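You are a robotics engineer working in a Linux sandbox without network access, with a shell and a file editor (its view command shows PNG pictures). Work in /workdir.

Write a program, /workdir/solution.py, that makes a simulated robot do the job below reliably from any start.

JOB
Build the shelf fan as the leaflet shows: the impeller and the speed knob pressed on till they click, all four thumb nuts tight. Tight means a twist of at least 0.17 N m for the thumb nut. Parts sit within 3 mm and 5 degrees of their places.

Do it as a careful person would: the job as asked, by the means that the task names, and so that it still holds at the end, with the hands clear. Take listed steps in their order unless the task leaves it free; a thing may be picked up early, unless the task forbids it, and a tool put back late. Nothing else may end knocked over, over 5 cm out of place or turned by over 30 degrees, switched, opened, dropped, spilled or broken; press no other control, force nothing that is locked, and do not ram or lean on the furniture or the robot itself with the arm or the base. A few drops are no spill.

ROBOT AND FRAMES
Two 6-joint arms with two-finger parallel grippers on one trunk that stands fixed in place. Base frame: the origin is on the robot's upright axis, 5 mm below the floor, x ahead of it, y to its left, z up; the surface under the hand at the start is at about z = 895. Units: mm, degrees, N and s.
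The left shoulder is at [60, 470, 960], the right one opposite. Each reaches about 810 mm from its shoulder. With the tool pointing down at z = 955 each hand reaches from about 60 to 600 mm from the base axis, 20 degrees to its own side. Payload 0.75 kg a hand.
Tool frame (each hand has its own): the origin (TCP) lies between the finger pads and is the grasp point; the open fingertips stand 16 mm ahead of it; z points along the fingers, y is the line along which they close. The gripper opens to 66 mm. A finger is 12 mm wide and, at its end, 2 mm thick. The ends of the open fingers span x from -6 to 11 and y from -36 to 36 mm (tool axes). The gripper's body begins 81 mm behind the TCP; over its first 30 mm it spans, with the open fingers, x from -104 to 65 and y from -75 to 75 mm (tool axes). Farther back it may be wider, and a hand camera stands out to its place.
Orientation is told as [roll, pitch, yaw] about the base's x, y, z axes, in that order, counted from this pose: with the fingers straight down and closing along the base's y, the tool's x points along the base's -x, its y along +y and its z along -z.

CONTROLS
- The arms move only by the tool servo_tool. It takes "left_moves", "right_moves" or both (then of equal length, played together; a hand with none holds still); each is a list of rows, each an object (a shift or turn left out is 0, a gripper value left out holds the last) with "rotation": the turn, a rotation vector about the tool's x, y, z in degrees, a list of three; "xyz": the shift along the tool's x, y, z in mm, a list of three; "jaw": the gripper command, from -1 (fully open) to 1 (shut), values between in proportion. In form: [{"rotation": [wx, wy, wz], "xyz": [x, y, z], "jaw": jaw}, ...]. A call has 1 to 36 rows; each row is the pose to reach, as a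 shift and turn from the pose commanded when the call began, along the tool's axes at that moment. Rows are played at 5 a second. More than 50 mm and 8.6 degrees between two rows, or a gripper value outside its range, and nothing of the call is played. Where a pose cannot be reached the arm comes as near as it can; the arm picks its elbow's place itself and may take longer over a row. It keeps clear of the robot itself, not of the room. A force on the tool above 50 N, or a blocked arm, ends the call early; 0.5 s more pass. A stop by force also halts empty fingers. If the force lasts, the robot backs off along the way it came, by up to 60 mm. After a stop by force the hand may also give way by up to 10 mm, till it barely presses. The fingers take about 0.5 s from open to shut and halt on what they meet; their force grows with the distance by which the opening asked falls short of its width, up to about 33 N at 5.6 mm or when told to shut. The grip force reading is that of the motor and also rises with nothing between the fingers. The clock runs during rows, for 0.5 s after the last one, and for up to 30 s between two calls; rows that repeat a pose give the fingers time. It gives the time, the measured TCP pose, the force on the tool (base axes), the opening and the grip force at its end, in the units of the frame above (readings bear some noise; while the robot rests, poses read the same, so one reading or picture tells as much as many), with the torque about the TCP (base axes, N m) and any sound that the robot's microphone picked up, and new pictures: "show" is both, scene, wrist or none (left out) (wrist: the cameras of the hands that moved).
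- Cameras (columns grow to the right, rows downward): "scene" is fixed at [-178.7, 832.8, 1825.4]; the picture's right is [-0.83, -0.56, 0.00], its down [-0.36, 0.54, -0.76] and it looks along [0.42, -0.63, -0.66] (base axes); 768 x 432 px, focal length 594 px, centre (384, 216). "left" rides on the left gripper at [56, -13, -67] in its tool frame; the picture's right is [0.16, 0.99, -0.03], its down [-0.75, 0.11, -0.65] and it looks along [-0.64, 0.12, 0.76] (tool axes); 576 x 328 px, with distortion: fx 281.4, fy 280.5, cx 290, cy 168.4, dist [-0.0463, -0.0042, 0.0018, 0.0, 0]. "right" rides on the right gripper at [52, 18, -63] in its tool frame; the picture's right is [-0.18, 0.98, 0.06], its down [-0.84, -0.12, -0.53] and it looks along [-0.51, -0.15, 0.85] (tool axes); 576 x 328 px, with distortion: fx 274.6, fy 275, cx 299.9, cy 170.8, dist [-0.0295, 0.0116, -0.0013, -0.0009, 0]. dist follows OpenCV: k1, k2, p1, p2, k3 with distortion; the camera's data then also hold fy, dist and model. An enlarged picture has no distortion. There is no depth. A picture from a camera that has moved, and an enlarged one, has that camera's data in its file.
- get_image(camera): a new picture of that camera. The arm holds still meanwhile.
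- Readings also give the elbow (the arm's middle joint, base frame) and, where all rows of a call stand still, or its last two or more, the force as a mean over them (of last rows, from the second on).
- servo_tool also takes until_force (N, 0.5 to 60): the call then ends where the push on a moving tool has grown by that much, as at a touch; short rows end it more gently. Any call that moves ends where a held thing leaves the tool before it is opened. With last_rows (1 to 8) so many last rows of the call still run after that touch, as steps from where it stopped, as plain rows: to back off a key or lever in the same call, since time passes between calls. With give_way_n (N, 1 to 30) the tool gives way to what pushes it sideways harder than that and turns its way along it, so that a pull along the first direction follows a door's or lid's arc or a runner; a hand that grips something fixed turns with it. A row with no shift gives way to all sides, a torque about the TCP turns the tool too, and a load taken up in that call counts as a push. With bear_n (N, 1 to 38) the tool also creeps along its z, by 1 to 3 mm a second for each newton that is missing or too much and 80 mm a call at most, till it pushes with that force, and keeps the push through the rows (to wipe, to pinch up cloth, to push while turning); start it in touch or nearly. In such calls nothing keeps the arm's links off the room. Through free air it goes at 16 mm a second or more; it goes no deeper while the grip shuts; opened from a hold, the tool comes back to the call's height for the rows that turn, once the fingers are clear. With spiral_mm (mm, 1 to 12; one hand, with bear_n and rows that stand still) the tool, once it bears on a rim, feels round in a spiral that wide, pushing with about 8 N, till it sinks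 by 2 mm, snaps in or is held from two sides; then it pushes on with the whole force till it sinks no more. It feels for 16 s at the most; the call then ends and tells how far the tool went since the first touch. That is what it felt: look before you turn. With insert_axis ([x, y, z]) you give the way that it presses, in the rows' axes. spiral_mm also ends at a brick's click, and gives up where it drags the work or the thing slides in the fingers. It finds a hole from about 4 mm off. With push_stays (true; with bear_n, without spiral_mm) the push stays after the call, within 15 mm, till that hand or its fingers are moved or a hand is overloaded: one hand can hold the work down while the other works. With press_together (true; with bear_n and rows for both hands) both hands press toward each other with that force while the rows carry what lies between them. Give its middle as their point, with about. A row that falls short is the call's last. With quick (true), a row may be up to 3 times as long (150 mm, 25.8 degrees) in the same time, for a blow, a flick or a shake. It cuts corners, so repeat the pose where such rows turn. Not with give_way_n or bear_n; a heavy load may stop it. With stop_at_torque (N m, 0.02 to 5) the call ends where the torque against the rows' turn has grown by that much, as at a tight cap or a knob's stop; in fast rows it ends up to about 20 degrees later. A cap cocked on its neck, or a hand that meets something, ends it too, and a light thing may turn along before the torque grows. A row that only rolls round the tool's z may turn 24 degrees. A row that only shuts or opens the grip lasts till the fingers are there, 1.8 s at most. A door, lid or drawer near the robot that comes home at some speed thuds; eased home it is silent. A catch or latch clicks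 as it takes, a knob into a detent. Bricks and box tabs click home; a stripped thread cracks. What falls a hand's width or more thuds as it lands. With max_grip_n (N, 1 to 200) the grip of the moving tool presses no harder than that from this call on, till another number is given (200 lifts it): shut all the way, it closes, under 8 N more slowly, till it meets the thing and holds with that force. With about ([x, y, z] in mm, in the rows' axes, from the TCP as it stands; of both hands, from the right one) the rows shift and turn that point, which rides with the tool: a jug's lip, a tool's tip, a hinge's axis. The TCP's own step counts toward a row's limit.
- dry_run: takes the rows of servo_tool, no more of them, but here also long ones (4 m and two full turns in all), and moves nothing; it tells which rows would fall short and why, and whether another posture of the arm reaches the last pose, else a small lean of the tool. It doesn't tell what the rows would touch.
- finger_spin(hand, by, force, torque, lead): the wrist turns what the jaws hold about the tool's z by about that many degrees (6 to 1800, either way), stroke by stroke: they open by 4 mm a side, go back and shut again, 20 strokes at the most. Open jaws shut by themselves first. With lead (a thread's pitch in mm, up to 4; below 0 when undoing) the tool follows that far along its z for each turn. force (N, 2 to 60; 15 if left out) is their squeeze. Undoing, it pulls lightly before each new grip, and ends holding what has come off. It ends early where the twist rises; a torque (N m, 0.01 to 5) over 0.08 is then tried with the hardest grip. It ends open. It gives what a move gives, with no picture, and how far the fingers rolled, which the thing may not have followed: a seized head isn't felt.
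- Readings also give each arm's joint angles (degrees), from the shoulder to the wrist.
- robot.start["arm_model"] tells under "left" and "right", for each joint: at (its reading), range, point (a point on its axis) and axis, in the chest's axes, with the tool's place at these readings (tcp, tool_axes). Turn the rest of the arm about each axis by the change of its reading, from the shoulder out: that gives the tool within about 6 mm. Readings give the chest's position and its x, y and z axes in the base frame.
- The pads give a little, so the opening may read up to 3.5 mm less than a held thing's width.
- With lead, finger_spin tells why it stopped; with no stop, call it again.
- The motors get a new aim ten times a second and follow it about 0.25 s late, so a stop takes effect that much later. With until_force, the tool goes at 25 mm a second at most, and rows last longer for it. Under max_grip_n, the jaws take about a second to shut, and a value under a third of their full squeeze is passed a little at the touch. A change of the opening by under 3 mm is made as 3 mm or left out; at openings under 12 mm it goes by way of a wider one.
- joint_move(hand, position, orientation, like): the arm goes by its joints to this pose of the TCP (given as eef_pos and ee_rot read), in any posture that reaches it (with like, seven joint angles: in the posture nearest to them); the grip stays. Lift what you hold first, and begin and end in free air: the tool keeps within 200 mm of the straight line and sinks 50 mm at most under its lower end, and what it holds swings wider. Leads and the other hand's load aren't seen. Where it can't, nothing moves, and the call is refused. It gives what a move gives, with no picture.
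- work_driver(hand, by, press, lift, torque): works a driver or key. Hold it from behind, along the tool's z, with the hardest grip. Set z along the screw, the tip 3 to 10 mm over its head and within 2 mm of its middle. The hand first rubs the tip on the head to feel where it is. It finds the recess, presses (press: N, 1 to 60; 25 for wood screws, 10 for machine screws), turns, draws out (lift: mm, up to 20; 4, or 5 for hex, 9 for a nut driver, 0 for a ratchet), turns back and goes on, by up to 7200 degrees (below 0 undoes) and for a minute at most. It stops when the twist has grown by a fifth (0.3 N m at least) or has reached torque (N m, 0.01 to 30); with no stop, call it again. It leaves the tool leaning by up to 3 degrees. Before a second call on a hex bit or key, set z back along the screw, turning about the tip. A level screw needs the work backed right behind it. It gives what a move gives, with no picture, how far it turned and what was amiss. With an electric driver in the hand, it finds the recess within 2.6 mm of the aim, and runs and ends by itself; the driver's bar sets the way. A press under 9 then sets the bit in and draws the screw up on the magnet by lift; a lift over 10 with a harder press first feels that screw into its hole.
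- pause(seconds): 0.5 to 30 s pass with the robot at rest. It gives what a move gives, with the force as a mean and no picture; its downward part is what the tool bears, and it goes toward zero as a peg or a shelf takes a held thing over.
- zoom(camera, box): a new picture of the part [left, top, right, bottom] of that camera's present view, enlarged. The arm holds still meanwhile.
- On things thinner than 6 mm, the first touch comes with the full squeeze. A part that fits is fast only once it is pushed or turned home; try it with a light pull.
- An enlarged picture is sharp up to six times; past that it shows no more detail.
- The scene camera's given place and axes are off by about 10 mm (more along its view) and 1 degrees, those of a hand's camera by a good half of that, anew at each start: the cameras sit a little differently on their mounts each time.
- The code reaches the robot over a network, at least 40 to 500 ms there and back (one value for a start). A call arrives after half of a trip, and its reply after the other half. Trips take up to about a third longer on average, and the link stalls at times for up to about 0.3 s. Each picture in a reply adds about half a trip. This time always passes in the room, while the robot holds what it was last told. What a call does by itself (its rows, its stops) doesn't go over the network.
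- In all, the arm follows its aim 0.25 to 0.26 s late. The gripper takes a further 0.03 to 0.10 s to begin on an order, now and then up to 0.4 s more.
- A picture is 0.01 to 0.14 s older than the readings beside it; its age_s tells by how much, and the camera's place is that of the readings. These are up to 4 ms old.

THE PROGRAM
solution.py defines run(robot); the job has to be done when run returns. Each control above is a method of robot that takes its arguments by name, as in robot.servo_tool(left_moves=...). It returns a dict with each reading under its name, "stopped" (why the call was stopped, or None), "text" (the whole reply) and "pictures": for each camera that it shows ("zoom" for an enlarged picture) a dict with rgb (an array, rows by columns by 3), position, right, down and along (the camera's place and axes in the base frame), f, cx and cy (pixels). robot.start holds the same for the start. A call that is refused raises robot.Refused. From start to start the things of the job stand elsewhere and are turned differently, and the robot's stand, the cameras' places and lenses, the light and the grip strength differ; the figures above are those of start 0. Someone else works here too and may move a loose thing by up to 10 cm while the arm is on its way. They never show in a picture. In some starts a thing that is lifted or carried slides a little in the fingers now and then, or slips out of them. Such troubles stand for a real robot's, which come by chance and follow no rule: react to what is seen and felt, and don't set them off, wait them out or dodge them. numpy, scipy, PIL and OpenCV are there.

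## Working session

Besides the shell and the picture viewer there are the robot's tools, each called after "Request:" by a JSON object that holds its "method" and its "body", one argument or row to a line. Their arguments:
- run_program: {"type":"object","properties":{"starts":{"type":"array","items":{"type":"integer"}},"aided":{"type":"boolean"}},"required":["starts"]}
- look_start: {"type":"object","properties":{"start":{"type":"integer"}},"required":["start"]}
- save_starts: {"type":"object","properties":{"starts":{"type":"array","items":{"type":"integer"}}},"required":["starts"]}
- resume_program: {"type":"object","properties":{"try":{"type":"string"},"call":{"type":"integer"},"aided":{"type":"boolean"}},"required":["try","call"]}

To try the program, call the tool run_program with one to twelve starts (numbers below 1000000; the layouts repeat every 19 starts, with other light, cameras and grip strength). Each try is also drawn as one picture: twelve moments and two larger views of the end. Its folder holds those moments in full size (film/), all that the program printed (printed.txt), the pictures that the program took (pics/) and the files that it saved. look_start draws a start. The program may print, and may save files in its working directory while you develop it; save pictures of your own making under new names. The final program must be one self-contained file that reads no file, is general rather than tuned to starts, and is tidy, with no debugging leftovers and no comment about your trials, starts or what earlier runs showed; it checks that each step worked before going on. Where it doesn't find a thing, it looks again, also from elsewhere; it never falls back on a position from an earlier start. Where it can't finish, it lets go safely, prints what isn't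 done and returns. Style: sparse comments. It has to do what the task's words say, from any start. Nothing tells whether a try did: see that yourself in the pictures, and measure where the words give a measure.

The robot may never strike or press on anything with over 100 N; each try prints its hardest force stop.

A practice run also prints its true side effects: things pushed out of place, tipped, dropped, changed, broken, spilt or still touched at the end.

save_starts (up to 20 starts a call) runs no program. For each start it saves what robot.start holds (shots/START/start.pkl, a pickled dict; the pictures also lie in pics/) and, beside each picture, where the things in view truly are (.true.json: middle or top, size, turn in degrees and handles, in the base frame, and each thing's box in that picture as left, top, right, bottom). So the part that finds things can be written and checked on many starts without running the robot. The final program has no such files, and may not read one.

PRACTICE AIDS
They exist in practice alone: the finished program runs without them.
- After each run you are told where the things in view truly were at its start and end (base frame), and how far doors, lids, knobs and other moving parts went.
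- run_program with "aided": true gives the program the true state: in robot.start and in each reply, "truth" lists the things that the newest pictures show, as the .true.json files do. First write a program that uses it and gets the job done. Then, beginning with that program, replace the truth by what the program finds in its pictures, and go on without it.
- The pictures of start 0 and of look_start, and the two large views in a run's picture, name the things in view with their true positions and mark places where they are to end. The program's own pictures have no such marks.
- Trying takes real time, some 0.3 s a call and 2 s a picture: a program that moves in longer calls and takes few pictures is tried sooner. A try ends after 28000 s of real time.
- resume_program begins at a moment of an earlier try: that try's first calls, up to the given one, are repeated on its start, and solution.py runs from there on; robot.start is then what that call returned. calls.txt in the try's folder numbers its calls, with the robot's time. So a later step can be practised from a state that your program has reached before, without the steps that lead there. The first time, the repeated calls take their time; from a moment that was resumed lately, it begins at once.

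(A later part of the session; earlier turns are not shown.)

```bash
cd /workdir && wc -l src/*.py && cat src/a_core.py src/b_camera.py src/c_arm.py
```

```text
  162 src/a_core.py
  220 src/b_camera.py
  296 src/c_arm.py
  226 src/d_fit.py
   77 src/e_shapes.py
  264 src/f_find.py
  258 src/g_plan.py
  446 src/h_job.py
 1949 total
"""Builds the shelf fan: spacers, frame, impeller, guard, thumb nuts, speed knob."""
from itertools import product

import cv2
import numpy as np
from scipy.linalg import block_diag
from scipy.ndimage import gaussian_filter1d, maximum_filter
from scipy.spatial.transform import Rotation

X, Y, Z = np.eye(3)
DOWN = np.diag([-1.0, 1.0, -1.0])
JOINTS = [0, 1, 3, 4, 5, 6]
OPENING = 66.0
TIP = np.array([2.7, 0.0, 16.0])


class Trouble(Exception):
    """A step did not work out."""


class Missing(Trouble):
    """A part is nowhere to be seen."""


# ---------------------------------------------------------------- geometry

def norm(v):
    return np.linalg.norm(v, axis=-1)


def unit(v):
    return v / np.maximum(norm(v), 1e-12)[..., None]


def turn(vector):
    return Rotation.from_rotvec(vector, degrees=True).as_matrix()


def turn_vector(matrix):
    return Rotation.from_matrix(matrix).as_rotvec(degrees=True)


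def turn_between(a, b):
    return turn(unit(np.cross(a, b)) * angle(a, b))


def angle(a, b):
    return np.degrees(np.arctan2(norm(np.cross(a, b)), np.sum(a * b, axis=-1)))


def heading(v):
    return np.degrees(np.arctan2(v[1], v[0]))


def toward(degrees):
    a = np.radians(degrees)
    return np.stack([np.cos(a), np.sin(a), 0 * a], -1)


def wrap(degrees, period=360.0):
    return (degrees + period / 2) % period - period / 2


def skew(v):
    return np.cross(np.eye(3), v[..., None, :])


class Pose:
    def __init__(self, p=(0, 0, 0), R=np.eye(3)):
        self.p, self.R = np.array(p, float), np.array(R, float)

    def __mul__(self, other):
        return Pose(self(other.p), self.R @ other.R)

    def __call__(self, points):
        return np.asarray(points, float) @ self.R.T + self.p

    def local(self, points):
        return (np.asarray(points, float) - self.p) @ self.R

    def inverse(self):
        return Pose(-self.p @ self.R, self.R.T)

    def shifted(self, by):
        return Pose(self.p + by, self.R)

    def turned(self, vector, about=None):
        about = self.p if about is None else about
        R = turn(vector)
        return Pose(about + R @ (self.p - about), R @ self.R)

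    def moved(self, step):
        return self.turned(step[3:6]).shifted(step[:3])

    def step_to(self, other):
        return np.r_[other.p - self.p, turn_vector(other.R @ self.R.T)]

    @property
    def axis(self):
        return self.R[:, 2]

    @property
    def tilt(self):
        return angle(self.axis, Z)

    @property
    def yaw(self):
        return heading(self.R[:, 0])


def leaning(lean, azimuth, roll=0.0):
    """Tool axes with the fingers leaning out towards the azimuth."""
    return turn(Z * azimuth) @ turn(X * roll) @ turn(-Y * lean) @ DOWN


class Chain:
    """Forward and inverse kinematics of one arm."""

    def __init__(self, start, side):
        model = start["arm_model"][side]
        chest = Pose(start["chest position"], np.array(start["chest axes"]).T)
        self.rest = np.array(model["at"])[JOINTS]
        self.low, self.high = np.array(model["range"])[JOINTS].T
        self.points = chest(np.array(model["point"])[JOINTS])
        self.axes = unit(np.array(model["axis"])[JOINTS] @ chest.R.T)
        self.cross = skew(self.axes)
        axes = Rotation.from_matrix(chest.R @ np.array(model["tool_axes"]).T)
        self.tool = Pose(chest(model["tcp"]), axes.as_matrix())
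        self.shoulder = self.points[1]

    def links(self, q):
        a = np.radians(q - self.rest)[:, None, None]
        turns = np.eye(3) + np.sin(a) * self.cross + (1 - np.cos(a)) * (self.cross @ self.cross)
        R, t, points, axes = np.eye(3), np.zeros(3), [], []
        for point, axis, Q in zip(self.points, self.axes, turns):
            points.append(R @ point + t)
            axes.append(R @ axis)
            t, R = t + R @ (point - Q @ point), R @ Q
        return Pose(t, R) * self.tool, np.array(points), np.array(axes)

    def forward(self, q):
        return self.links(q)[0]

    def levers(self, q):
        """The lever of the hand's weight about each joint."""
        pose, points, axes = self.links(q)
        return -np.cross(axes, pose.p - 120 * pose.axis - points)[:, 2]

    def jacobian(self, q, point=(0, 0, 0)):
        pose, points, axes = self.links(q)
        return pose, np.vstack([np.radians(np.cross(axes, pose(point) - points)).T, axes.T])

    def solve(self, goal, q):
        """Joint angles near q for the goal, or None."""
        for _ in range(30):
            pose, J = self.jacobian(q)
            error = pose.step_to(goal)
            if np.abs(error).max() < 2e-3:
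                return q
            step = np.linalg.solve(J.T @ J + 1e-4 * np.eye(6), J.T @ error)
            q = np.clip(q + step * min(1, 25 / np.abs(step).max()), self.low, self.high)
        return None


# ---------------------------------------------------------------- cameras and calibration

# Per arm: six joint offsets, four sags under gravity, the camera's shift and turn on its mount.
CALIBRATION_SPREAD = np.r_[1, .5, .5, 3, 2, 5, [.08] * 4, 4, 4, 7, [.35] * 3]


def joint_error(chain, q, calibration):
    return calibration[:6] + np.r_[0, calibration[6:10] * chain.levers(q)[1:5] / [400, 300, 100, 100], 0]


def in_gripper(points, width, margin=0.0):
    """Which points, in tool axes, lie in the fingers or the gripper's body."""
    x, y, back = points[..., 0], np.abs(points[..., 1]) - width / 2, TIP[2] - points[..., 2]
    finger = ((back > -margin) & (back < 100) & (y > np.interp(back, [0, 45], [0, 5]) - margin)
              & (y < np.interp(back, [0, 32, 42, 60], [2.5, 16, 26, 30]) + margin)
              & (np.abs(x - TIP[0]) < np.interp(back, [0, 60], [4.7, 28]) - 0.25 * np.maximum(y - 0.11 * back, 0) + margin))
    body = ((back > 95 - margin) & (back < 240) & (np.abs(points[..., 1]) < 75 + margin)
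            & (x < 36 + margin) & (x > np.where(np.abs(points[..., 1]) < 25, -104, -36) - margin))
    return finger | body


class View:
    """One picture of a hand camera, without distortion, and the state it was taken in."""

    def __init__(self, arm, picture):
        self.arm, self.q, self.read_tool, self.width = arm, arm.q, arm.read, arm.width
        self.other_tool = arm.rig.other(arm).pose
        self.f = float(picture["f"])
        self.centre = np.array([picture["cx"], picture["cy"]]) - 0.5
        self.rgb = np.ascontiguousarray(picture["rgb"], np.uint8)
        self.size = np.array(self.rgb.shape[1::-1])
        if picture.get("dist") is not None:
            K = np.array([[self.f, 0, self.centre[0]], [0, self.f, self.centre[1]], [0, 0, 1]])
            lens = K.copy()
            lens[1, 1] = picture["fy"]
            maps = cv2.initUndistortRectifyMap(lens, np.array(picture["dist"], float), None, K,
                                               tuple(self.size), cv2.CV_32FC1)
            self.rgb = cv2.remap(self.rgb, *maps, cv2.INTER_CUBIC, borderMode=cv2.BORDER_REPLICATE)
        axes = np.array([picture[k] for k in ("right", "down", "along")]).T
        self.read = Pose(picture["position"], Rotation.from_matrix(axes).as_matrix())
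        self.place()

    def pose_for(self, calibration):
        mount = Pose(calibration[10:13], turn(calibration[13:]))
        return self.arm.correction(self.q, calibration) * self.read * mount

    def place(self):
        self.pose = self.pose_for(self.arm.calibration)

    def sensitivity(self):
        """How the camera's pose changes with each number of its arm's calibration."""
        c = self.arm.calibration
        return np.array([self.pose.step_to(self.pose_for(c + d)) for d in 0.01 * np.eye(len(c))]).T * 100

    def project(self, points):
        c = self.pose.local(points)
        return self.centre + self.f * c[..., :2] / np.maximum(c[..., 2:], 1.0)

    def slopes(self, points):
        """Pixels per mm of each point, and per step of the camera's pose."""
        c = self.pose.local(points)
        depth = np.maximum(c[:, 2], 1.0)[:, None, None]
        by_point = (self.pose.R.T[:2] - c[:, :2, None] / depth * self.pose.axis) * self.f / depth
        return by_point, np.concatenate([-by_point, np.radians(by_point @ skew(points - self.pose.p))], 2)

    def rays(self, pixels):
        xy = (np.asarray(pixels, float) - self.centre) / self.f
        return unit(np.concatenate([xy, np.ones_like(xy[..., :1])], -1) @ self.pose.R.T)

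    def frames(self, points, border=3):
        uv = self.project(points)
        return (self.pose.local(points)[..., 2] > 15) & np.all((uv > border) & (uv < self.size - 1 - border), -1)

    def behind_fingers(self, rays, reach=140.0):
        tool = self.arm.correction(self.q) * self.read_tool
        depths = np.minimum(np.arange(24, 140, 2.5), np.asarray(reach)[..., None])
        sight = tool.local(self.pose.p) + (rays @ tool.R)[..., None, :] * depths[..., None]
        return in_gripper(sight, min(self.width + 5, OPENING), 1.0).any(-1)

    def behind_hands(self, points):
        rays = points - self.pose.p
        sight = self.other_tool.local(self.pose.p + rays[..., None, :] * np.linspace(0.2, 1, 25)[:, None])
        return self.behind_fingers(unit(rays), norm(rays)) | in_gripper(sight, OPENING, 3.0).any(-1)

    def finger_mask(self):
        """The pixels that the camera's own fingers cover."""
        hit = self.behind_fingers(self.rays(np.stack(np.meshgrid(*[np.arange(1.5, n, 4) for n in self.size]), -1)))
        return cv2.resize(np.uint8(255) * hit, tuple(self.size)) > 0


def features(view):
    grey = cv2.cvtColor(view.rgb, cv2.COLOR_RGB2GRAY)
    sift = cv2.SIFT_create(1200, contrastThreshold=0.02, enable_precise_upscale=True)
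    keys, codes = sift.detectAndCompute(grey, (~view.finger_mask()).astype(np.uint8))
    if len(keys) < 3:
        return np.zeros((3, 2)), np.zeros((3, 128), np.float32)
    return np.array([k.pt for k in keys]), np.sqrt(codes / codes.sum(1, keepdims=True))


def match_views(views):
    """All features' pixels and view numbers, and the pairs that look alike, best first."""
    found = [features(v) for v in views]
    first = np.cumsum([0] + [len(uv) for uv, _ in found])
    pairs, costs = [], []
    for i, (_, a) in enumerate(found):
        for j, (_, b) in enumerate(found[:i]):
            if angle(views[i].pose.axis, views[j].pose.axis) > 75:
                continue
            cost, rows = 2 - 2 * a @ b.T, np.arange(len(a))
            best = cost.argmin(1)
            mutual, lowest = cost.argmin(0)[best] == rows, cost[rows, best]
            cost[rows, best] = 9
            good = mutual & (lowest < 0.55 * cost.min(1))
            pairs.append(np.c_[first[i] + rows[good], first[j] + best[good]])
            costs.append(lowest[good])
    owner = np.repeat(np.arange(len(views)), np.diff(first))
    return np.vstack([uv for uv, _ in found]), owner, np.vstack(pairs)[np.argsort(np.concatenate(costs))]


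def link_tracks(owner, pairs):
    tracks = {}
    for a, b in pairs:
        one, two = tracks.get(a, [a]), tracks.get(b, [b])
        if not set(owner[one]) & set(owner[two]):
            tracks.update(dict.fromkeys(one + two, one + two))
    return [t for key, t in tracks.items() if key == t[0] and len(t) >= 3]


class Calibration:
    """Finds both arms' joint offsets and camera mounts from features seen in many views."""

    def __init__(self, arms):
        self.arms = arms
        self.prior = np.diag(np.tile(CALIBRATION_SPREAD, 2) ** -2.0)
        self.expected = np.zeros(len(self.prior))

    @property
    def values(self):
        return np.concatenate([arm.calibration for arm in self.arms])

    @property
    def pull(self):
        return self.prior @ (self.expected - self.values)

    def keep(self, information):
        """Makes the present values, known this well, the starting point of later fits."""
        self.prior, self.expected = information, self.values

    def shift(self, step, views):
        for arm, part in zip(self.arms, np.split(step, 2)):
            arm.calibration = arm.calibration + part
        for view in views:
            view.place()

    def sensitivity(self, view):
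        own = view.sensitivity()
        return np.hstack([own * (arm is view.arm) for arm in self.arms])

    def fit(self, views):
        pixels, owner, pairs = match_views(views)
        misses = self.meet_rays(views, pixels, owner, pairs)
        tracks = link_tracks(owner, pairs[misses < 1.5])
        if len(tracks) < 60:
            raise Trouble("too few features to calibrate the cameras")
        return self.adjust_bundle(views, pixels, owner, tracks)

    def meet_rays(self, views, pixels, owner, pairs):
        i, j = owner[pairs].T
        G = np.array([self.sensitivity(v) for v in views])
        for softness in (20, 15, 10, 7, 5, 3, 2, 1.5, 1, 1, 0.7):
            rays = np.vstack([v.rays(pixels[owner == k]) for k, v in enumerate(views)])
            places = np.array([v.pose.p for v in views])
            a, b, base = rays[pairs[:, 0]], rays[pairs[:, 1]], places[j] - places[i]
            size = views[0].f / (np.hypot(norm(np.cross(base, a)), norm(np.cross(base, b))) + 5)
            normal = np.cross(a, b)
            miss = np.sum(base * normal, 1) * size
            by_i = np.c_[-normal, np.radians(np.cross(a, np.cross(b, base)))]
            by_j = np.c_[normal, np.radians(np.cross(b, np.cross(base, a)))]
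            J = (np.einsum("nk,nkm->nm", by_i, G[i]) + np.einsum("nk,nkm->nm", by_j, G[j])) * size[:, None]
            weight = 0.1 / softness ** 2 / (1 + (miss / softness) ** 2) ** 2
            H, g = J.T @ (J * weight[:, None]) + self.prior, J.T @ (weight * miss) - self.pull
            self.shift(-np.linalg.solve(H, g), views)
        return np.abs(miss)

    def adjust_bundle(self, views, pixels, owner, tracks):
        seen = np.concatenate(tracks)
        point = np.repeat(np.arange(len(tracks)), [len(t) for t in tracks])[np.argsort(seen)]
        pixels, owner = pixels[np.sort(seen)], owner[np.sort(seen)]

        def total(values):
            out = np.zeros((len(tracks),) + values.shape[1:])
            np.add.at(out, point, values)
            return out

        rays = np.vstack([v.rays(pixels[owner == k]) for k, v in enumerate(views)])
        guess = np.array([v.pose.p for v in views])[owner] + 600 * rays
        across = 1.00001 * np.eye(3) - rays[:, :, None] * rays[:, None]
        points = np.linalg.solve(total(across), total(across @ guess[:, :, None]))[:, :, 0]
        G = np.array([self.sensitivity(v) for v in views])[owner]
        for softness in (2, 2, 1.5, 1, 1, 0.7, 0.7, 0.6, 0.6, 0.6):
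            shares = [points[point[owner == k]] for k in range(len(views))]
            miss = np.vstack([v.project(p) for v, p in zip(views, shares)]) - pixels
            by_point, by_pose = map(np.concatenate, zip(*[v.slopes(p) for v, p in zip(views, shares)]))
< truncated 61 characters >0 for v, p in zip(views, shares)])
            w = (ahead / 0.6 / (1 + (norm(miss) / softness) ** 2) ** 0.75)[:, None, None]
            A, B, r = w * by_pose @ G, w * by_point, w * miss[:, :, None]
            Bt, flat = B.transpose(0, 2, 1), A.reshape(-1, A.shape[2])
            inverse = np.linalg.inv(total(Bt @ B) + 1e-5 * np.eye(3))
            mixed, pull = total(Bt @ A), total(Bt @ r)
            gain = inverse @ mixed
            information = flat.T @ flat + self.prior - np.einsum("nki,nkj->ij", mixed, gain)
            g = flat.T @ r.ravel() - self.pull - np.einsum("nki,nk->i", gain, pull[:, :, 0])
            step = -np.linalg.solve(information, g)
            points = points - (inverse @ pull)[:, :, 0] - gain @ step
            self.shift(step, views)
        self.keep(information)
        good = total((norm(miss) < 1.0) * ahead) >= 3
        return points[good & (np.trace(inverse, axis1=1, axis2=2) < 25)]


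# ---------------------------------------------------------------- arms

WRIST = 200.0
STRETCH = 596.0
SINKING = np.array([0, 1.0, 0.6, 0, -1.6, 0])
STIFFNESS = np.array([30, 78, 50, 15, 28, 3])
JERK, REVERSAL_JERK = np.array([[0.5, 0.25, 0.2, 0.04, 0.04, 0.04], [0.9, 2.0, 0.8, 0.08, 0.08, 0.05]])


def jaw(width):
    return float(np.clip(1 - 2 * width / OPENING, -1, 1))


class Arm:
    """One arm, moved by true poses; allows for its joint offsets, sag and friction."""

    def __init__(self, rig, start, side):
        self.rig, self.side, self.chain = rig, side, Chain(start, side)
        self.sign = np.sign(self.chain.shoulder[1])
        self.calibration = np.zeros(len(CALIBRATION_SPREAD))
        self.slack, self.lead, self.offset = np.zeros((3, 6))
        self.take(start)
        self.aim = self.read

    def take(self, reply):
        def reading(name):
            return np.array(reply[f"{self.side}_{name}"], float)

        axes = Rotation.from_euler("xyz", reading("ee_rot"), degrees=True).as_matrix() @ DOWN
        self.read, self.width = Pose(reading("eef_pos"), axes), float(reading("grip_width"))
        self.force, self.torque = reading("ft_force"), reading("ft_torque")
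        q = reading("joint angles")[JOINTS]
        pose, J = self.chain.jacobian(q)
        self.q = q + np.linalg.solve(J.T @ J + 0.3 * np.eye(6), J.T @ pose.step_to(self.read))

    def correction(self, q, calibration=None):
        calibration = self.calibration if calibration is None else calibration
        true = self.chain.forward(q + joint_error(self.chain, q, calibration))
        return true * self.chain.forward(q).inverse()

    def pose_at(self, q):
        return self.chain.forward(q + joint_error(self.chain, q, self.calibration))

    @property
    def pose(self):
        return self.correction(self.q) * self.read

    def azimuth(self, point):
        return heading(point - self.chain.shoulder)

    def stretch(self, pose):
        return norm(pose.p - WRIST * pose.axis - self.chain.shoulder)

    def drawn_in(self, pose, beyond=-2):
        """The pose, shifted towards the shoulder and set straighter until the arm can take it."""
        straighten = turn_vector(turn_between(pose.axis, leaning(10, self.azimuth(pose.p))[:, 2]))
        for share in np.linspace(0, 1, 21):
            near = pose.turned(share * straighten)
            while self.stretch(near) > STRETCH + beyond:
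                near = near.shifted(-2 * toward(self.azimuth(near.p - WRIST * near.axis)))
            if self.joints(near, stretch=np.inf) is not None:
                break
        return near

    def joints(self, goal, near=None, stretch=STRETCH):
        """The joint readings at which the tool truly has this pose, or None."""
        chain = self.chain
        if self.stretch(goal) > stretch:
            return None
        if near is None:
            swing = wrap(self.azimuth(goal.p - WRIST * goal.axis) - self.azimuth(chain.points[4]))
            near = np.array([chain.rest[0] + swing * chain.axes[0, 2], 15, 70, 0, 70, 0])
        q = chain.solve(goal, near)
        if q is None:
            return None
        q = q - joint_error(chain, q, self.calibration)
        return q if np.all((q > chain.low + 4) & (q < chain.high - 4)) and q[4] > 12 else None

    def line(self, goal, start=None, step=40.0, swing=7.5):
        start = start or self.pose
        way = start.step_to(goal)
        n = int(max(1, np.ceil(norm(way[:3]) / step), np.ceil(norm(way[3:]) / swing)))
        return [start.moved(way * i / n) for i in range(1, n + 1)]

    def track(self, poses, start=None):
        """Joint angles along the poses; a stretch that is out of reach is bridged by the joints."""
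        steps, way = [-1], [self.q if start is None else start]
        for i, pose in enumerate(poses):
            q = self.joints(pose, way[-1], STRETCH + 6)
            if q is not None:
                steps.append(i)
                way.append(q)
        if steps[-1] != len(poses) - 1:
            raise Trouble(f"the {self.side} arm can't reach {np.round(poses[-1].p)}")
        return np.array([np.interp(range(len(poses)), steps, column) for column in np.array(way).T]).T

    def dead_band(self, q):
        return self.slack * [1, abs(self.chain.levers(q)[1]) / 400, 1, 1, 1, 1]

    def led(self, track, start=None):
        """The aims for a track: each moving joint's aim runs ahead by its friction's dead band."""
        steps = np.diff(np.vstack([self.q if start is None else start, track]), axis=0)
        aims = []
        for q, step in zip(track, steps):
            moving = np.abs(step) > max(0.005, 0.03 * np.abs(step).max())
            self.lead = np.where(moving, self.dead_band(q) * np.sign(step), self.lead)
            aims.append(q + self.lead + self.offset)
        return np.array(aims)

    @property
    def strain(self):
        """How far each joint's aim lies beyond what its friction and sag explain."""
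        aim = self.chain.solve(self.aim, self.q)
        return np.zeros(6) if aim is None else aim - self.q - self.lead - self.offset

    def trim(self):
        """Takes what the joints now lag behind as the amount to allow for in the next moves."""
        self.offset = self.offset + self.strain

    def go(self, goal, step=30.0):
        return self.rig.play({self: self.led(self.track(self.line(goal, step=step) + [goal]))})

    def route(self, goal, height, pace):
        """A track to the goal by way of the given height."""
        def raised(pose):
            return self.drawn_in(pose.shifted(Z * max(0.0, height - pose.p[2])))

        end = self.joints(goal, stretch=STRETCH + 6)
        if end is None:
            raise Trouble(f"the {self.side} arm can't reach {np.round(goal.p)}")
        up = self.track(self.line(raised(self.pose), step=25))
        last = end - SINKING
        down = self.track(self.line(raised(self.pose_at(last)), self.pose_at(last), 25), last)[::-1]
        across = []
        for q in np.linspace(up[-1], down[0], int(np.abs((down[0] - up[-1]) / [4, 5, 7, 7, 7, 7]).max() / pace) + 2):
            pose = self.pose_at(q)
            lifted = self.joints(raised(pose), q)
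            across.append(q if lifted is None else lifted)
        return np.vstack([up, across, down[1:], end - np.outer((1, 0.45, 0.15, 0, 0), SINKING)])

    def travel(self, goal, height, width=None, pace=1.0):
        self.offset = self.offset / 2
        if not self.rig.play({self: self.led(self.route(goal, height, pace))}, width):
            raise Trouble(f"the {self.side} arm was stopped on its way")
        self.trim()

    def nudge(self, goal, point=TIP):
        """One short move to the goal, by those joints whose help outweighs their jerkiness."""
        J = self.chain.jacobian(self.q, point)[1] * np.array([1, 1, 0.5, 0.7, 0.7, 1])[:, None]
        wanted = J @ (self.track([goal])[0] - self.q)
        steps = [np.linalg.lstsq(J * used, wanted, rcond=1e-6)[0] * used for used in np.ndindex((2,) * 6)]
        step = min(steps, key=lambda s: norm(J @ s - wanted) ** 2 + JERK @ (s != 0) + REVERSAL_JERK @ (s * self.lead < 0))
        self.offset = self.offset + 0.7 * self.lead * (step * self.lead < 0)
        ramp = np.r_[np.linspace(0.3, 1, int(norm(goal.p - self.pose.p) / 3) + 2), 1]
        through = self.rig.play({self: self.led(self.q + np.outer(ramp, step))})
        self.trim()
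        return through

    def settle(self, goal, point=TIP, tolerance=0.5, level=2.0):
        """Brings the point over its goal; the height is let be once it is nearly right."""
        for attempt in range(7):
            miss = self.pose(point) - goal(point)
            note("   settle", miss, self.pose.step_to(goal)[3:])
            even = abs(miss[2]) < level
            if even and norm(miss[:2]) < tolerance * (1 + attempt / 8) or self.force[2] > 15:
                break
            self.nudge(goal.shifted(miss * [0.15, 0.15, 1 if even else 0.2]), point)

    def wiggle(self, middle, point):
        """Circles the point round its place in the given pose, and goes on bearing down meanwhile."""
        phases = np.arange(30, 721, 30)
        sizes = np.sin(np.radians(phases / 4))
        poses = [middle.turned(Z * 0.8 * size * np.sin(np.radians(1.5 * phase)), middle(point))
                 .shifted(1.6 * size * toward(phase)) for phase, size in zip(phases, sizes)]
        self.rig.play({self: self.led(self.track(poses))})
        self.trim()

    def bear(self, force):
        """Adds this force to what the fingertips press with."""
        step = self.chain.jacobian(self.q, TIP)[1][:3].T @ force / STIFFNESS
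        aim = self.q + self.lead + self.offset + self.strain
        return self.rig.play({self: aim + np.outer((0.35, 0.7, 1, 1, 1), step)})

    def grip(self, width, force=200):
        return self.rig.servo({self: [{"jaw": jaw(width)}]}, max_grip_n=force)


class Rig:
    """Both arms and their cameras."""

    def __init__(self, robot):
        self.robot = robot
        self.arms = [Arm(self, robot.start, side) for side in ("left", "right")]
        self.clicked, self.stop = False, ""

    def other(self, arm):
        return self.arms[arm is self.arms[0]]

    def servo(self, rows, **options):
        reply = self.robot.servo_tool(**{f"{arm.side}_moves": r for arm, r in rows.items()}, **options)
        for arm in self.arms:
            arm.take(reply)
        self.clicked |= any(sound in str(reply.get("heard")) for sound in ("snap", "click"))
        self.stop = reply["stopped"] or ""
        return not self.stop and "out of reach" not in reply["text"]

    def play(self, tracks, width=None, **options):
        """Sends the arms along tracks of joint angles; says whether they got through."""
        stride = 3 if options.get("quick") else 1
        aims = {arm: self.even(arm.aim, map(arm.chain.forward, track), stride) for arm, track in tracks.items()}
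        length = max(len(a) for a in aims.values())
        fingers = {} if width is None else {"jaw": jaw(width)}
        done = 0
        while done < length:
            rows, last = {arm: [] for arm in aims}, {}
            for _ in range(min(36, length - done)):
                last = {arm: a[min(done, len(a) - 1)] for arm, a in aims.items()}
                done += 1
                for arm, aim in last.items():
                    step = arm.aim.inverse() * aim
                    rows[arm].append({"xyz": step.p.tolist(), "rotation": turn_vector(step.R).tolist(), **fingers})
                if any(norm(r[-1]["rotation"]) > 165 for r in rows.values()):
                    break
            through = self.servo(rows, **options)
            for arm in aims:
                arm.aim, arm.offset = (last[arm], arm.offset) if through else (arm.read, np.zeros(6))
            if not through:
                return False
        return True

    @staticmethod
    def even(start, poses, stride):
        """Splits steps that are too long for one row."""
        out = []
        for pose in poses:
            way = start.step_to(pose)
            n = int(max(norm(way[:3]) / 48, norm(way[3:]) / 8.4) / stride) + 1
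            out += [start.moved(way * i / n) for i in range(1, n + 1)]
            start = pose
        return out

    def feel_friction(self):
        """Measures each joint's dead band by a small move there and back."""
        self.play({arm: arm.track(arm.line(Pose((440, 280 * arm.sign, 1070), leaning(20, -25 * arm.sign))))
                   for arm in self.arms})
        rest, ends = {arm: arm.chain.solve(arm.aim, arm.q) for arm in self.arms}, []
        for side in (1, -1):
            ramp = side * np.outer((0, 1, 1.8, 2.3, 2.5, 2.5), (1, 1, -1, 1, 1, 1))
            self.play({arm: q + ramp for arm, q in rest.items()})
            ends.append([arm.q for arm in self.arms])
        for arm, there, back in zip(self.arms, *ends):
            arm.slack = np.clip(2.5 - np.abs(there - back) / 2, 0.1, 1.5)
            arm.slack[1] *= 400 / abs(arm.chain.levers(back)[1])

    def picture(self, arm):
        arm.wide = View(arm, self.robot.get_image(camera=arm.side)["pictures"][arm.side])
        return arm.wide

    def close_up(self, arm, point, radius):
        """An enlarged picture of a ball round the point, as far as the camera has it in view."""
        wide = arm.wide
        c = (arm.pose * self.camera_mount(arm)).local(point)
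        depth = max(c[2], 20.0)
        middle = wide.centre + wide.f * c[:2] / depth
        half = wide.size / 2 * np.clip(2 * radius * wide.f * norm(c) / depth ** 2 / wide.size[1], 1 / 6, 0.98)
        middle = np.clip(middle, half, wide.size - half)
        box = np.r_[middle - half, middle + half].round().astype(int).tolist()
        return View(arm, self.robot.zoom(camera=arm.side, box=box)["pictures"]["zoom"])

    @staticmethod
    def camera_mount(arm):
        c = arm.calibration
        return arm.wide.read_tool.inverse() * arm.wide.read * Pose(c[10:13], turn(c[13:]))


# x, y, z, lean, azimuth and roll of the left hand; the right hand mirrors them.
SURVEY = [(215, 410, 1110, 0, 10, 0), (300, 410, 1080, 10, -15, 10), (370, 390, 1100, 0, 0, 0),
          (400, 370, 1060, 25, -45, 15), (450, 320, 1090, 5, -20, -10), (470, 280, 1080, 5, -80, 5),
          (470, 200, 1050, 20, -60, 20), (440, 130, 1060, 15, -20, -20), (400, 100, 1050, 38, -25, -5),
          (370, 90, 1060, 15, -60, 0), (320, 80, 1060, 10, -5, -18), (240, 170, 1100, 0, -15, -5),
          (300, 290, 1060, 30, -35, 10), (230, 290, 1090, 5, -40, 0)]


def survey(rig, shift):
    views = []
    for i in range(len(SURVEY)):
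        tracks = {}
        for k, arm in enumerate(rig.arms):
            x, y, z, lean, azimuth, roll = SURVEY[(i + k * len(SURVEY) // 2) % len(SURVEY)]
            goal = Pose((x, y * arm.sign, z), leaning(lean, azimuth * arm.sign, roll * arm.sign)).shifted(shift)
            tracks[arm] = arm.track(arm.line(goal) + [goal])
        rig.play(tracks, OPENING)
        views += [rig.picture(arm) for arm in rig.arms]
    return views
```

```bash
cd /workdir && sed -n 1,420p src/h_job.py
```

```text
# ---------------------------------------------------------------- the job

TWIST = 0.2  # N m; a nut is tight from 0.17


class Job:
    def __init__(self, robot):
        self.rig, self.seats = Rig(robot), []
        self.part = self.carried = None
        self.drawn_nearer = False

    @property
    def height(self):
        """The tool's height for crossing the bench."""
        return self.kit.board.pose.p[2] + 125

    @property
    def built(self):
        return [self.kit.plate] + [seat.part for seat in self.seats if seat.part]

    @property
    def loose(self):
        return [part for part in self.kit.parts if part not in self.built]

    def nearer_arm(self, point):
        return min(self.rig.arms, key=lambda arm: norm(point - arm.chain.shoulder))

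    def withdraw(self, arm):
        rest = Pose((260, 400 * arm.sign, self.height + 60), leaning(0, -20 * arm.sign))
        if norm(arm.pose.p - rest.p) > 30:
            arm.travel(rest, self.height)

    def reach(self, arm, pose, width=None):
        self.withdraw(self.rig.other(arm))
        arm.travel(arm.drawn_in(pose), self.height, width, 0.4 if self.carried else 1.0)

    # ------------------------------------------------------------ looking

    def get_bearings(self, shift=0.0):
        views, calibration = survey(self.rig, shift), Calibration(self.rig.arms)
        calibration.fit(views)
        chart = Chart(views)
        kit = self.kit = Kit(chart)
        self.rig.feel_friction()
        for shape in kit.CONTENTS:
            kit.find(chart, shape)
        for arm in self.rig.arms[::-1]:
            views += [self.look(arm, kit.plate.at((u, 0, 25)), 100, swing) for u, swing in ((0, -25), (-35, 25))]
        fit = kit.adjust(views, calibration)
        note('adjust', fit.quality, kit.scale, [a.slack for a in self.rig.arms], [s.name for s in kit.CONTENTS if kit.missing(s)])
        self.planner = Planner(self.rig, kit)
        studs = sorted(FAN + CORNERS, key=lambda at: -kit.plate.at(np.r_[at, 0])[0])
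        self.seats = [Seat(kit.plate, shape, at, *heights) for shape, places, heights in (
            (SPACER, studs, (PLATE_TOP, 3.4, STUD_TOP)),
            (FRAME, [FAN], (14.4, 15.4, STUD_TOP)),
            (IMPELLER, [FAN], (21.0, 22.8, 52.4)),
            (GUARD, [FAN], (52.4, 53.4, STUD_TOP)),
            (NUT, studs, (55.9, 60.9, STUD_TOP)),
            (KNOB, [SHAFT], (27.0, 29.0, SHAFT_TOP))) for at in places]

    def face(self, arm, point, radius, swing=0, lean=0):
        """Takes the camera to where it sees a ball round the point past the fingertips."""
        camera = self.rig.camera_mount(arm).p
        for slant in range(lean, 46, 5):
            R = leaning(slant, arm.azimuth(point) + swing)
            sight = R @ unit(TIP + X * max(0, 20 - radius / 5) - camera)
            distance = max(110 + radius, (point[2] - (R @ camera)[2] - self.height + 15) / sight[2])
            pose = Pose(point - R @ camera - distance * sight, R)
            if arm.joints(pose) is not None:
                break
        self.reach(arm, pose, OPENING)

    def look(self, arm, point, radius, swing=0, lean=0):
        self.face(arm, point, radius, swing, lean)
        return self.rig.close_up(arm, point, radius)

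    def inspect(self, part):
        """Looks closely at a loose part; says whether it is there."""
        arm, middle = self.nearer_arm(part.middle), part.middle
        views = [self.look(arm, middle, part.shape.radius + 14, swing, lean) for swing, lean in ((35, 20), (-15, 0))]
        fit = self.kit.locate(part, views)
        show('inspect', fit)
        keep('inspect', self, views, part, middle)
        return fit.quality > part.shape.seen

    def search(self, shape, near):
        """Looks for one more part of this shape, first near the point, then all over the bench."""
        kit = self.kit
        grid = [kit.board.at((u, v, 0)) for u in np.linspace(-1, 1, 7) * BOARD_HALF[0] for v in (-140, -10, 120)]
        for point in [kit.resting(near).p] + sorted(grid, key=lambda p: norm(p - near)):
            arm, views, known = self.nearer_arm(point), [], len(kit.parts)
            for swing in (50, 0, -50):
                self.face(arm, point, 110, swing)
                views.append(self.rig.picture(arm))
            keep('search', self, views, shape, point)
            kit.find(Chart(views, point[:2] - 160, point[:2] + 160), shape, 72)
            note('search', point, [p.pose.p for p in kit.parts[known:]])
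            for part in kit.parts[known:]:
                if not self.inspect(part):
                    kit.parts.remove(part)
            if len(kit.parts) > known:
                return

    def refit(self, part, view, free):
        """Corrects the part's pose by one more picture, if that shows it."""
        before = part.pose
        fit = Fit([part], free, [view], self.kit.parts).search(4).refine()
        show('refit', fit)
        note('   by', before.step_to(part.pose))
        if fit.quality < part.shape.seen:
            part.pose = before
        return part.pose is not before

    def glance(self, arm, part, lift=0.3):
        view = self.rig.close_up(arm, part.middle, part.shape.radius + 8)
        if not self.refit(part, view, freedom(1.2, lift, 0.1, 0.5)):
            raise Trouble(f"the {part.shape.name} is not where it was")

    def is_seated(self, seat, part, rise):
        """Looks where the plate now is, and whether the part sits on its seat at about this height."""
        arm, found = min(self.rig.arms, key=lambda arm: norm(arm.pose.p - seat.pose.p)), False
        for swing in (0, -35, 35):
            inward, ahead = 0.6 * (self.kit.plate.at((-15, 0, 40)) - seat.pose.p), toward(arm.azimuth(seat.pose.p) + swing)
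            view = self.look(arm, seat.pose.p + inward - ahead * max(0, inward @ ahead), 90, swing)
            part.pose = seat.pose.shifted(Z * rise)
            if self.kit.follow([other for other in self.built if other is not part] + [part], view):
                view, found = self.rig.close_up(arm, part.middle, part.shape.radius + 12), True
                seen = self.refit(part, view, freedom(1, 1.5, 1, 0.5))
                note('seated?', seen, seat.pose.local(part.pose.p), part.pose.tilt)
                if seen and seat.bears(part, rise):
                    return True
            arm = self.nearer_arm(seat.pose.p)
        if seat.part and not found:
            raise Trouble("the wall plate is not where it was")
        return False

    # ------------------------------------------------------------ handling

    def pick(self, plan):
        arm, part = plan.arm, plan.part
        self.reach(arm, plan.pick(max(26, part.shape.height - part.shape.grip_above + 5)), plan.opening)
        self.glance(arm, part)
        arm.settle(plan.pick(20), tolerance=2, level=8)
        for rise in (10, 3, 0):
            arm.nudge(plan.pick(rise))
        arm.settle(plan.pick(), tolerance=1)
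        note('at pick', plan.pick().step_to(arm.pose), arm.force)
        if norm(arm.pose(TIP) - plan.pick()(TIP)) > 4:
            raise Trouble(f"the fingers did not get round the {part.shape.name}")
        hold = arm.pose.inverse() * part.pose
        arm.grip(0)
        self.carried, plan.hold = plan, hold.shifted(-Y * hold(Z * part.shape.height / 2)[1])
        arm.go(arm.drawn_in(plan.pick(25)), 10)
        self.feel_hold(plan)

    def holds(self, plan):
        plan.part.pose = plan.arm.pose * plan.hold
        return plan.arm.width > 3

    def feel_hold(self, plan):
        if not self.holds(plan):
            raise Trouble(f"the {plan.part.shape.name} is not in the fingers")

    def check_hold(self, plan):
        """Measures how the part sits in the fingers."""
        arm, part = plan.arm, plan.part
        self.feel_hold(plan)
        view, before = self.rig.close_up(arm, part.middle, part.shape.radius + 8), part.pose
        near, far = (Fit([Part(part.shape, before, part.scale)], k * freedom(1, 1, 3, 1.5), [view]).search(4 * k).refine()
                     for k in (1, 3))
        fit = far if far.quality > near.quality + 0.03 else near
        show('hold', fit)
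        note('   moved in hand', before.step_to(fit.parts[0].pose), arm.width, near.quality, far.quality)
        if fit.quality < 0.9 * part.shape.seen:
            raise Trouble(f"the {part.shape.name} sits badly in the fingers")
        part.pose = fit.parts[0].pose
        plan.hold = arm.pose.inverse() * part.pose

    def lower(self, plan):
        """Lowers the held part to its target, with a wiggle or two where it catches."""
        arm, shortfall, free, wiggles = plan.arm, 0.0, plan.arm.offset, 2 * (plan.depth > 0)
        while plan.risen > 0.8 and self.holds(plan):
            before = plan.risen
            aim = max(0.0, before - (3 if before > plan.depth - 4 or before < 5 else min(10, before - 2)))
            if shortfall < (12 if arm.force[2] < 6.5 else 1):
                arm.nudge(plan.place(aim), plan.hold.p)
            elif wiggles and before > 2:
                arm.wiggle(plan.place(before), plan.hold.p)
                wiggles, shortfall = wiggles - 1, 4.0
                note('WIGGLE', before, plan.risen)
            else:
                break
            if plan.risen > (aim + before) / 2 or arm.force[2] > 6.5:
                shortfall += max(plan.risen - aim, 3 * (before < 2), 0.5)
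            else:
                shortfall, free = 0.0, arm.offset
            note('  lower', aim, plan.target.pose.local(arm.pose(plan.hold.p)), arm.force, shortfall)
        arm.offset = free

    def put(self, plan):
        arm, part = plan.arm, plan.part
        hover = plan.depth + HOVER
        self.reach(arm, plan.place(hover + 12))
        for aside in [np.zeros(3)] * 2 + list(1.5 * toward(np.array([0, 120, 240]))):
            if plan.depth:
                self.check_hold(plan)
                if self.planner.clearance(arm, plan.place(), part) < -2.5:
                    raise Trouble(f"the {part.shape.name} has turned in the fingers")
            if plan.risen > hover + 8:
                arm.nudge(arm.drawn_in(plan.place(hover + 5)), plan.hold.p)
            plan.aside = aside
            arm.settle(plan.place(hover), plan.hold.p, 0.6 if plan.depth else 3, 3)
            self.lower(plan)
            if plan.risen < max(2.0, plan.depth - 30) or not plan.depth:
                break
            note('BLOCKED', plan.risen)
            arm.go(plan.place(hover + 3), 8)
            arm.trim()
        else:
            raise Trouble(f"the {part.shape.name} does not go onto its seat")
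        self.release(plan)
        arm.go(arm.drawn_in(plan.place(max(hover, 15) + 8)), 10)

    def release(self, plan):
        arm = plan.arm
        if arm.force[2] > 5:
            arm.go(arm.pose)
        self.holds(plan)
        arm.grip(max(plan.part.width, arm.width + 1) + 8)
        self.carried = None

    def let_go(self):
        """Sets down what is held, and lifts the hands off the work."""
        plan = self.carried
        if plan:
            plan.arm.grip(0)
            if not self.holds(plan):
                plan.part.pose, self.carried = self.kit.resting(plan.part.middle, plan.part.pose.yaw), None
            elif self.planner.park(plan):
                self.put(plan)
            else:
                plan.target, plan.lie = Spot(self.kit.resting(plan.part.pose.p)), Pose()
                plan.lie.R = plan.target.pose.R.T @ plan.part.pose.R
                self.lower(plan)
                self.release(plan)
        for arm in self.rig.arms:
            if arm.pose.p[2] < self.height - 25:
                arm.go(arm.pose)
                arm.grip(arm.width + 8)
                arm.go(arm.drawn_in(arm.pose.shifted(Z * (self.height - arm.pose.p[2]))), 15)

    # ------------------------------------------------------------ fastening

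    def press(self, seat):
        """Pushes on the part's top with shut fingers till it clicks."""
        part, (arm, lean, low, high) = seat.part, self.planner.sweep(seat)
        R = seat.pose.R @ leaning(lean, (low + high) / 2)
        touch = Pose(part.at(Z * part.shape.height) - R @ (TIP + X * min(4, lean)), R)
        note('press', arm.side, lean, high - low)
        self.reach(arm, touch.shifted(Z * 12), 0)
        arm.settle(touch.shifted(Z * 4), tolerance=1)
        arm.nudge(touch)
        for _ in range(16):
            if self.rig.clicked or arm.force[2] > 42 or not arm.bear(-4 * Z):
                break
            note('  bear', touch.step_to(arm.pose), arm.force)
        arm.go(arm.pose)
        arm.go(arm.drawn_in(touch.shifted(Z * 20)), 10)
        if not self.rig.clicked:
            raise Trouble(f"the {part.shape.name} did not click")
        return True

    def screw(self, seat):
        """Runs the nut down stroke by stroke; says whether a slow turn in a fresh grip met the twist asked for."""
        def hand(by, lift=0.0):
            return arm.drawn_in(Pose(nut.pose.p + Z * lift, seat.pose.R) * grasp(nut, lean, high - by), 5)

        def swing(poses, offset, **options):
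            arm.offset = offset
            return self.rig.play({arm: arm.led(arm.track(poses + poses[-1:]))}, quick=True, **options)

        def twist(by, step, shift=0.0, **options):
            shares = np.linspace(0, 1, int(by / step) + 3)[1:]
            return swing([arm.pose.turned(-by * s * seat.pose.axis, nut.pose.p).shifted(shift * s) for s in shares],
                         forth, **options)

        nut, (arm, lean, low, high) = seat.part, self.planner.sweep(seat, 13)
        note('screw', arm.side, lean, high - low)
        # The loose board is kept from creeping; at the end of the arm's reach it is drawn a little nearer.
        outward, span = toward(arm.azimuth(nut.pose.p)), high - low
        drawing = span < 36 and not self.drawn_nearer
        home = nut.pose.p - 18 * outward * drawing
        # What the joints lag behind in the swings is learnt from stroke to stroke.
        back, forth = np.zeros((2, 6))
        turned, total, slow, firm = span / 2, 0.0, 0, 0
        self.reach(arm, hand(turned, 16), nut.width + 13)
        arm.settle(hand(turned, 8), tolerance=2, level=5)
        while total < 2900 and firm < 2 and (slow or not firm):
            shares = np.linspace(1, 0, int(abs(turned) / 20) + 3)[1:]
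            swing([hand(turned * s, 8 * s * (1 - s)) for s in shares], back)
            back = back + 0.6 * arm.strain
            arm.trim()
            before = nut.pose
            self.glance(arm, nut, 0.8)
            self.kit.move(before.step_to(nut.pose) * [1, 1, 0, 0, 0, 0], nut)
            creep = (nut.pose.p - home) @ outward
            if drawing and creep < 3:
                self.drawn_nearer = True
                return self.screw(seat)
            arm.settle(hand(0), tolerance=1.4)
            note('  at', hand(0).step_to(arm.pose)[:3], 'rise', seat.pose.local(nut.pose.p)[2], 'creep', creep, nut.pose.p - home, nut_yaw(nut))
            arm.grip(0)
            start, stroke = arm.pose, np.clip(span - 8, 12, 36) if slow else span
            through = twist(stroke, 2 if slow else 20, -Z - outward * np.clip(0.5 * creep, -3, 3) * (not slow),
                            stop_at_torque=TWIST if slow else 0.7 * TWIST)
            note('  stroke', slow, through, 'turned', turn_vector(start.R @ arm.pose.R.T)[2], arm.force, arm.torque, arm.width)
            if slow and "torque" in self.rig.stop and arm.width > 3:
                twist(8, 2)
                firm += 1
                note('  last', arm.torque)
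            turned = wrap(heading(start.R[:, 1]) - heading(arm.pose.R[:, 1]) - stroke / 2) + stroke / 2
            held = arm.pose(TIP)
            arm.grip(nut.width + 13)
            note('  spring', arm.pose(TIP) - held, forth, back)
            forth = forth + 0.5 * arm.strain * (through and not slow)
            slow, total = max(slow - 1, 0) if through else 3, total + max(turned, 20)
        arm.go(arm.drawn_in(arm.pose.shifted(Z * 25)), 10)
        return firm > 0

    # ------------------------------------------------------------ the leaflet's steps

    def next_plan(self, seat):
        """The move that brings a part onto the seat, or nearer to it, or clears the way for it."""
        def on_hand():
            return [part for part in self.loose if part.shape is seat.shape]

        planner = self.planner
        if not on_hand():
            self.search(seat.shape, max(self.loose + [self.kit.board], key=lambda part: part.shape.height).middle)
        if not on_hand():
            raise Missing(f"a {seat.shape.name} was not found")
        plan = cheapest(planner.direct(part, seat) for part in on_hand())
        part = self.part = plan.part if plan else min(on_hand(), key=lambda part: part.middle[0])
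        if not self.inspect(part):
            raise Trouble(f"the {part.shape.name} is not where it was")
        plan = planner.towards(part, seat)
        for other in sorted(self.loose, key=lambda other: other.distance(part.middle)):
            if not plan and other is not part and other.distance(part.middle) < 100:
                self.part = other
                plan = self.inspect(other) and planner.aside(other, part.middle)
        plan = plan or planner.aside(part)
        if not plan:
            raise Trouble(f"no hand gets at the {part.shape.name}")
        note('PLAN', plan.part.shape.name, plan.arm.side, 'lean', 180 - plan.hold.tilt, 'cost', plan.cost, type(plan.target).__name__, plan.target.pose.p, plan.lie.p[2])
        return plan

    def advance(self, seat):
        if not seat.part:
            plan = self.next_plan(seat)
            self.part = plan.part
            self.pick(plan)
            self.rig.clicked = False
            if plan.target is not seat:
                self.check_hold(plan)
            self.put(plan)
            if plan.target is not seat:
                return
            if not self.is_seated(seat, plan.part, seat.loose):
                raise Trouble(f"the {seat.shape.name} is not on its seat")
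            seat.part = plan.part
        self.part = seat.part
        if seat.shape in (IMPELLER, KNOB, NUT):
            fast = self.screw(seat) if seat.shape is NUT else self.press(seat)
            if not self.is_seated(seat, seat.part, 0):
                raise Trouble(f"the {seat.shape.name} is not home")
            if not fast:
                print("A thumb nut is home, but the pads slipped before its twist could be measured.")
        seat.done, self.part = True, None

    def recover(self, seat):
        """Frees the hands and finds out where the last part has got to."""
        self.let_go()
        part = self.part
        if not part:
            return
        place, offset = part.pose, seat.pose.local(part.pose.p)
        if part.shape is seat.shape and norm(offset[:2]) < 15:
            if self.is_seated(seat, part, np.clip(offset[2], 0, seat.loose) if seat.part else seat.loose):
                seat.part = part
                return
        part.pose, seat.part, self.part = place, None, None
        self.kit.failures.append(part.middle)
        if self.kit.given_up(part) or not self.inspect(part):
            self.kit.parts.remove(part)
            self.search(part.shape, place.p)
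        for twin in (other for other in self.seats if other.shape is seat.shape):
            twin.part = twin.part or next((part for part in self.loose if twin.bears(part, twin.loose)), None)

    def fill(self, seat):
        trouble = None
        for _ in range(12):
            try:
                if trouble:
                    self.recover(seat)
                trouble = None
                self.advance(seat)
            except Missing:
                raise
            except (Trouble, self.rig.robot.Refused) as error:
                trouble = error
                print(f"Trying again: {trouble}.")
                note('TROUBLE', trouble)
            if seat.done:
                return
        raise Trouble(f"the {seat.shape.name} could not be fitted")

    def build(self):
        try:
```

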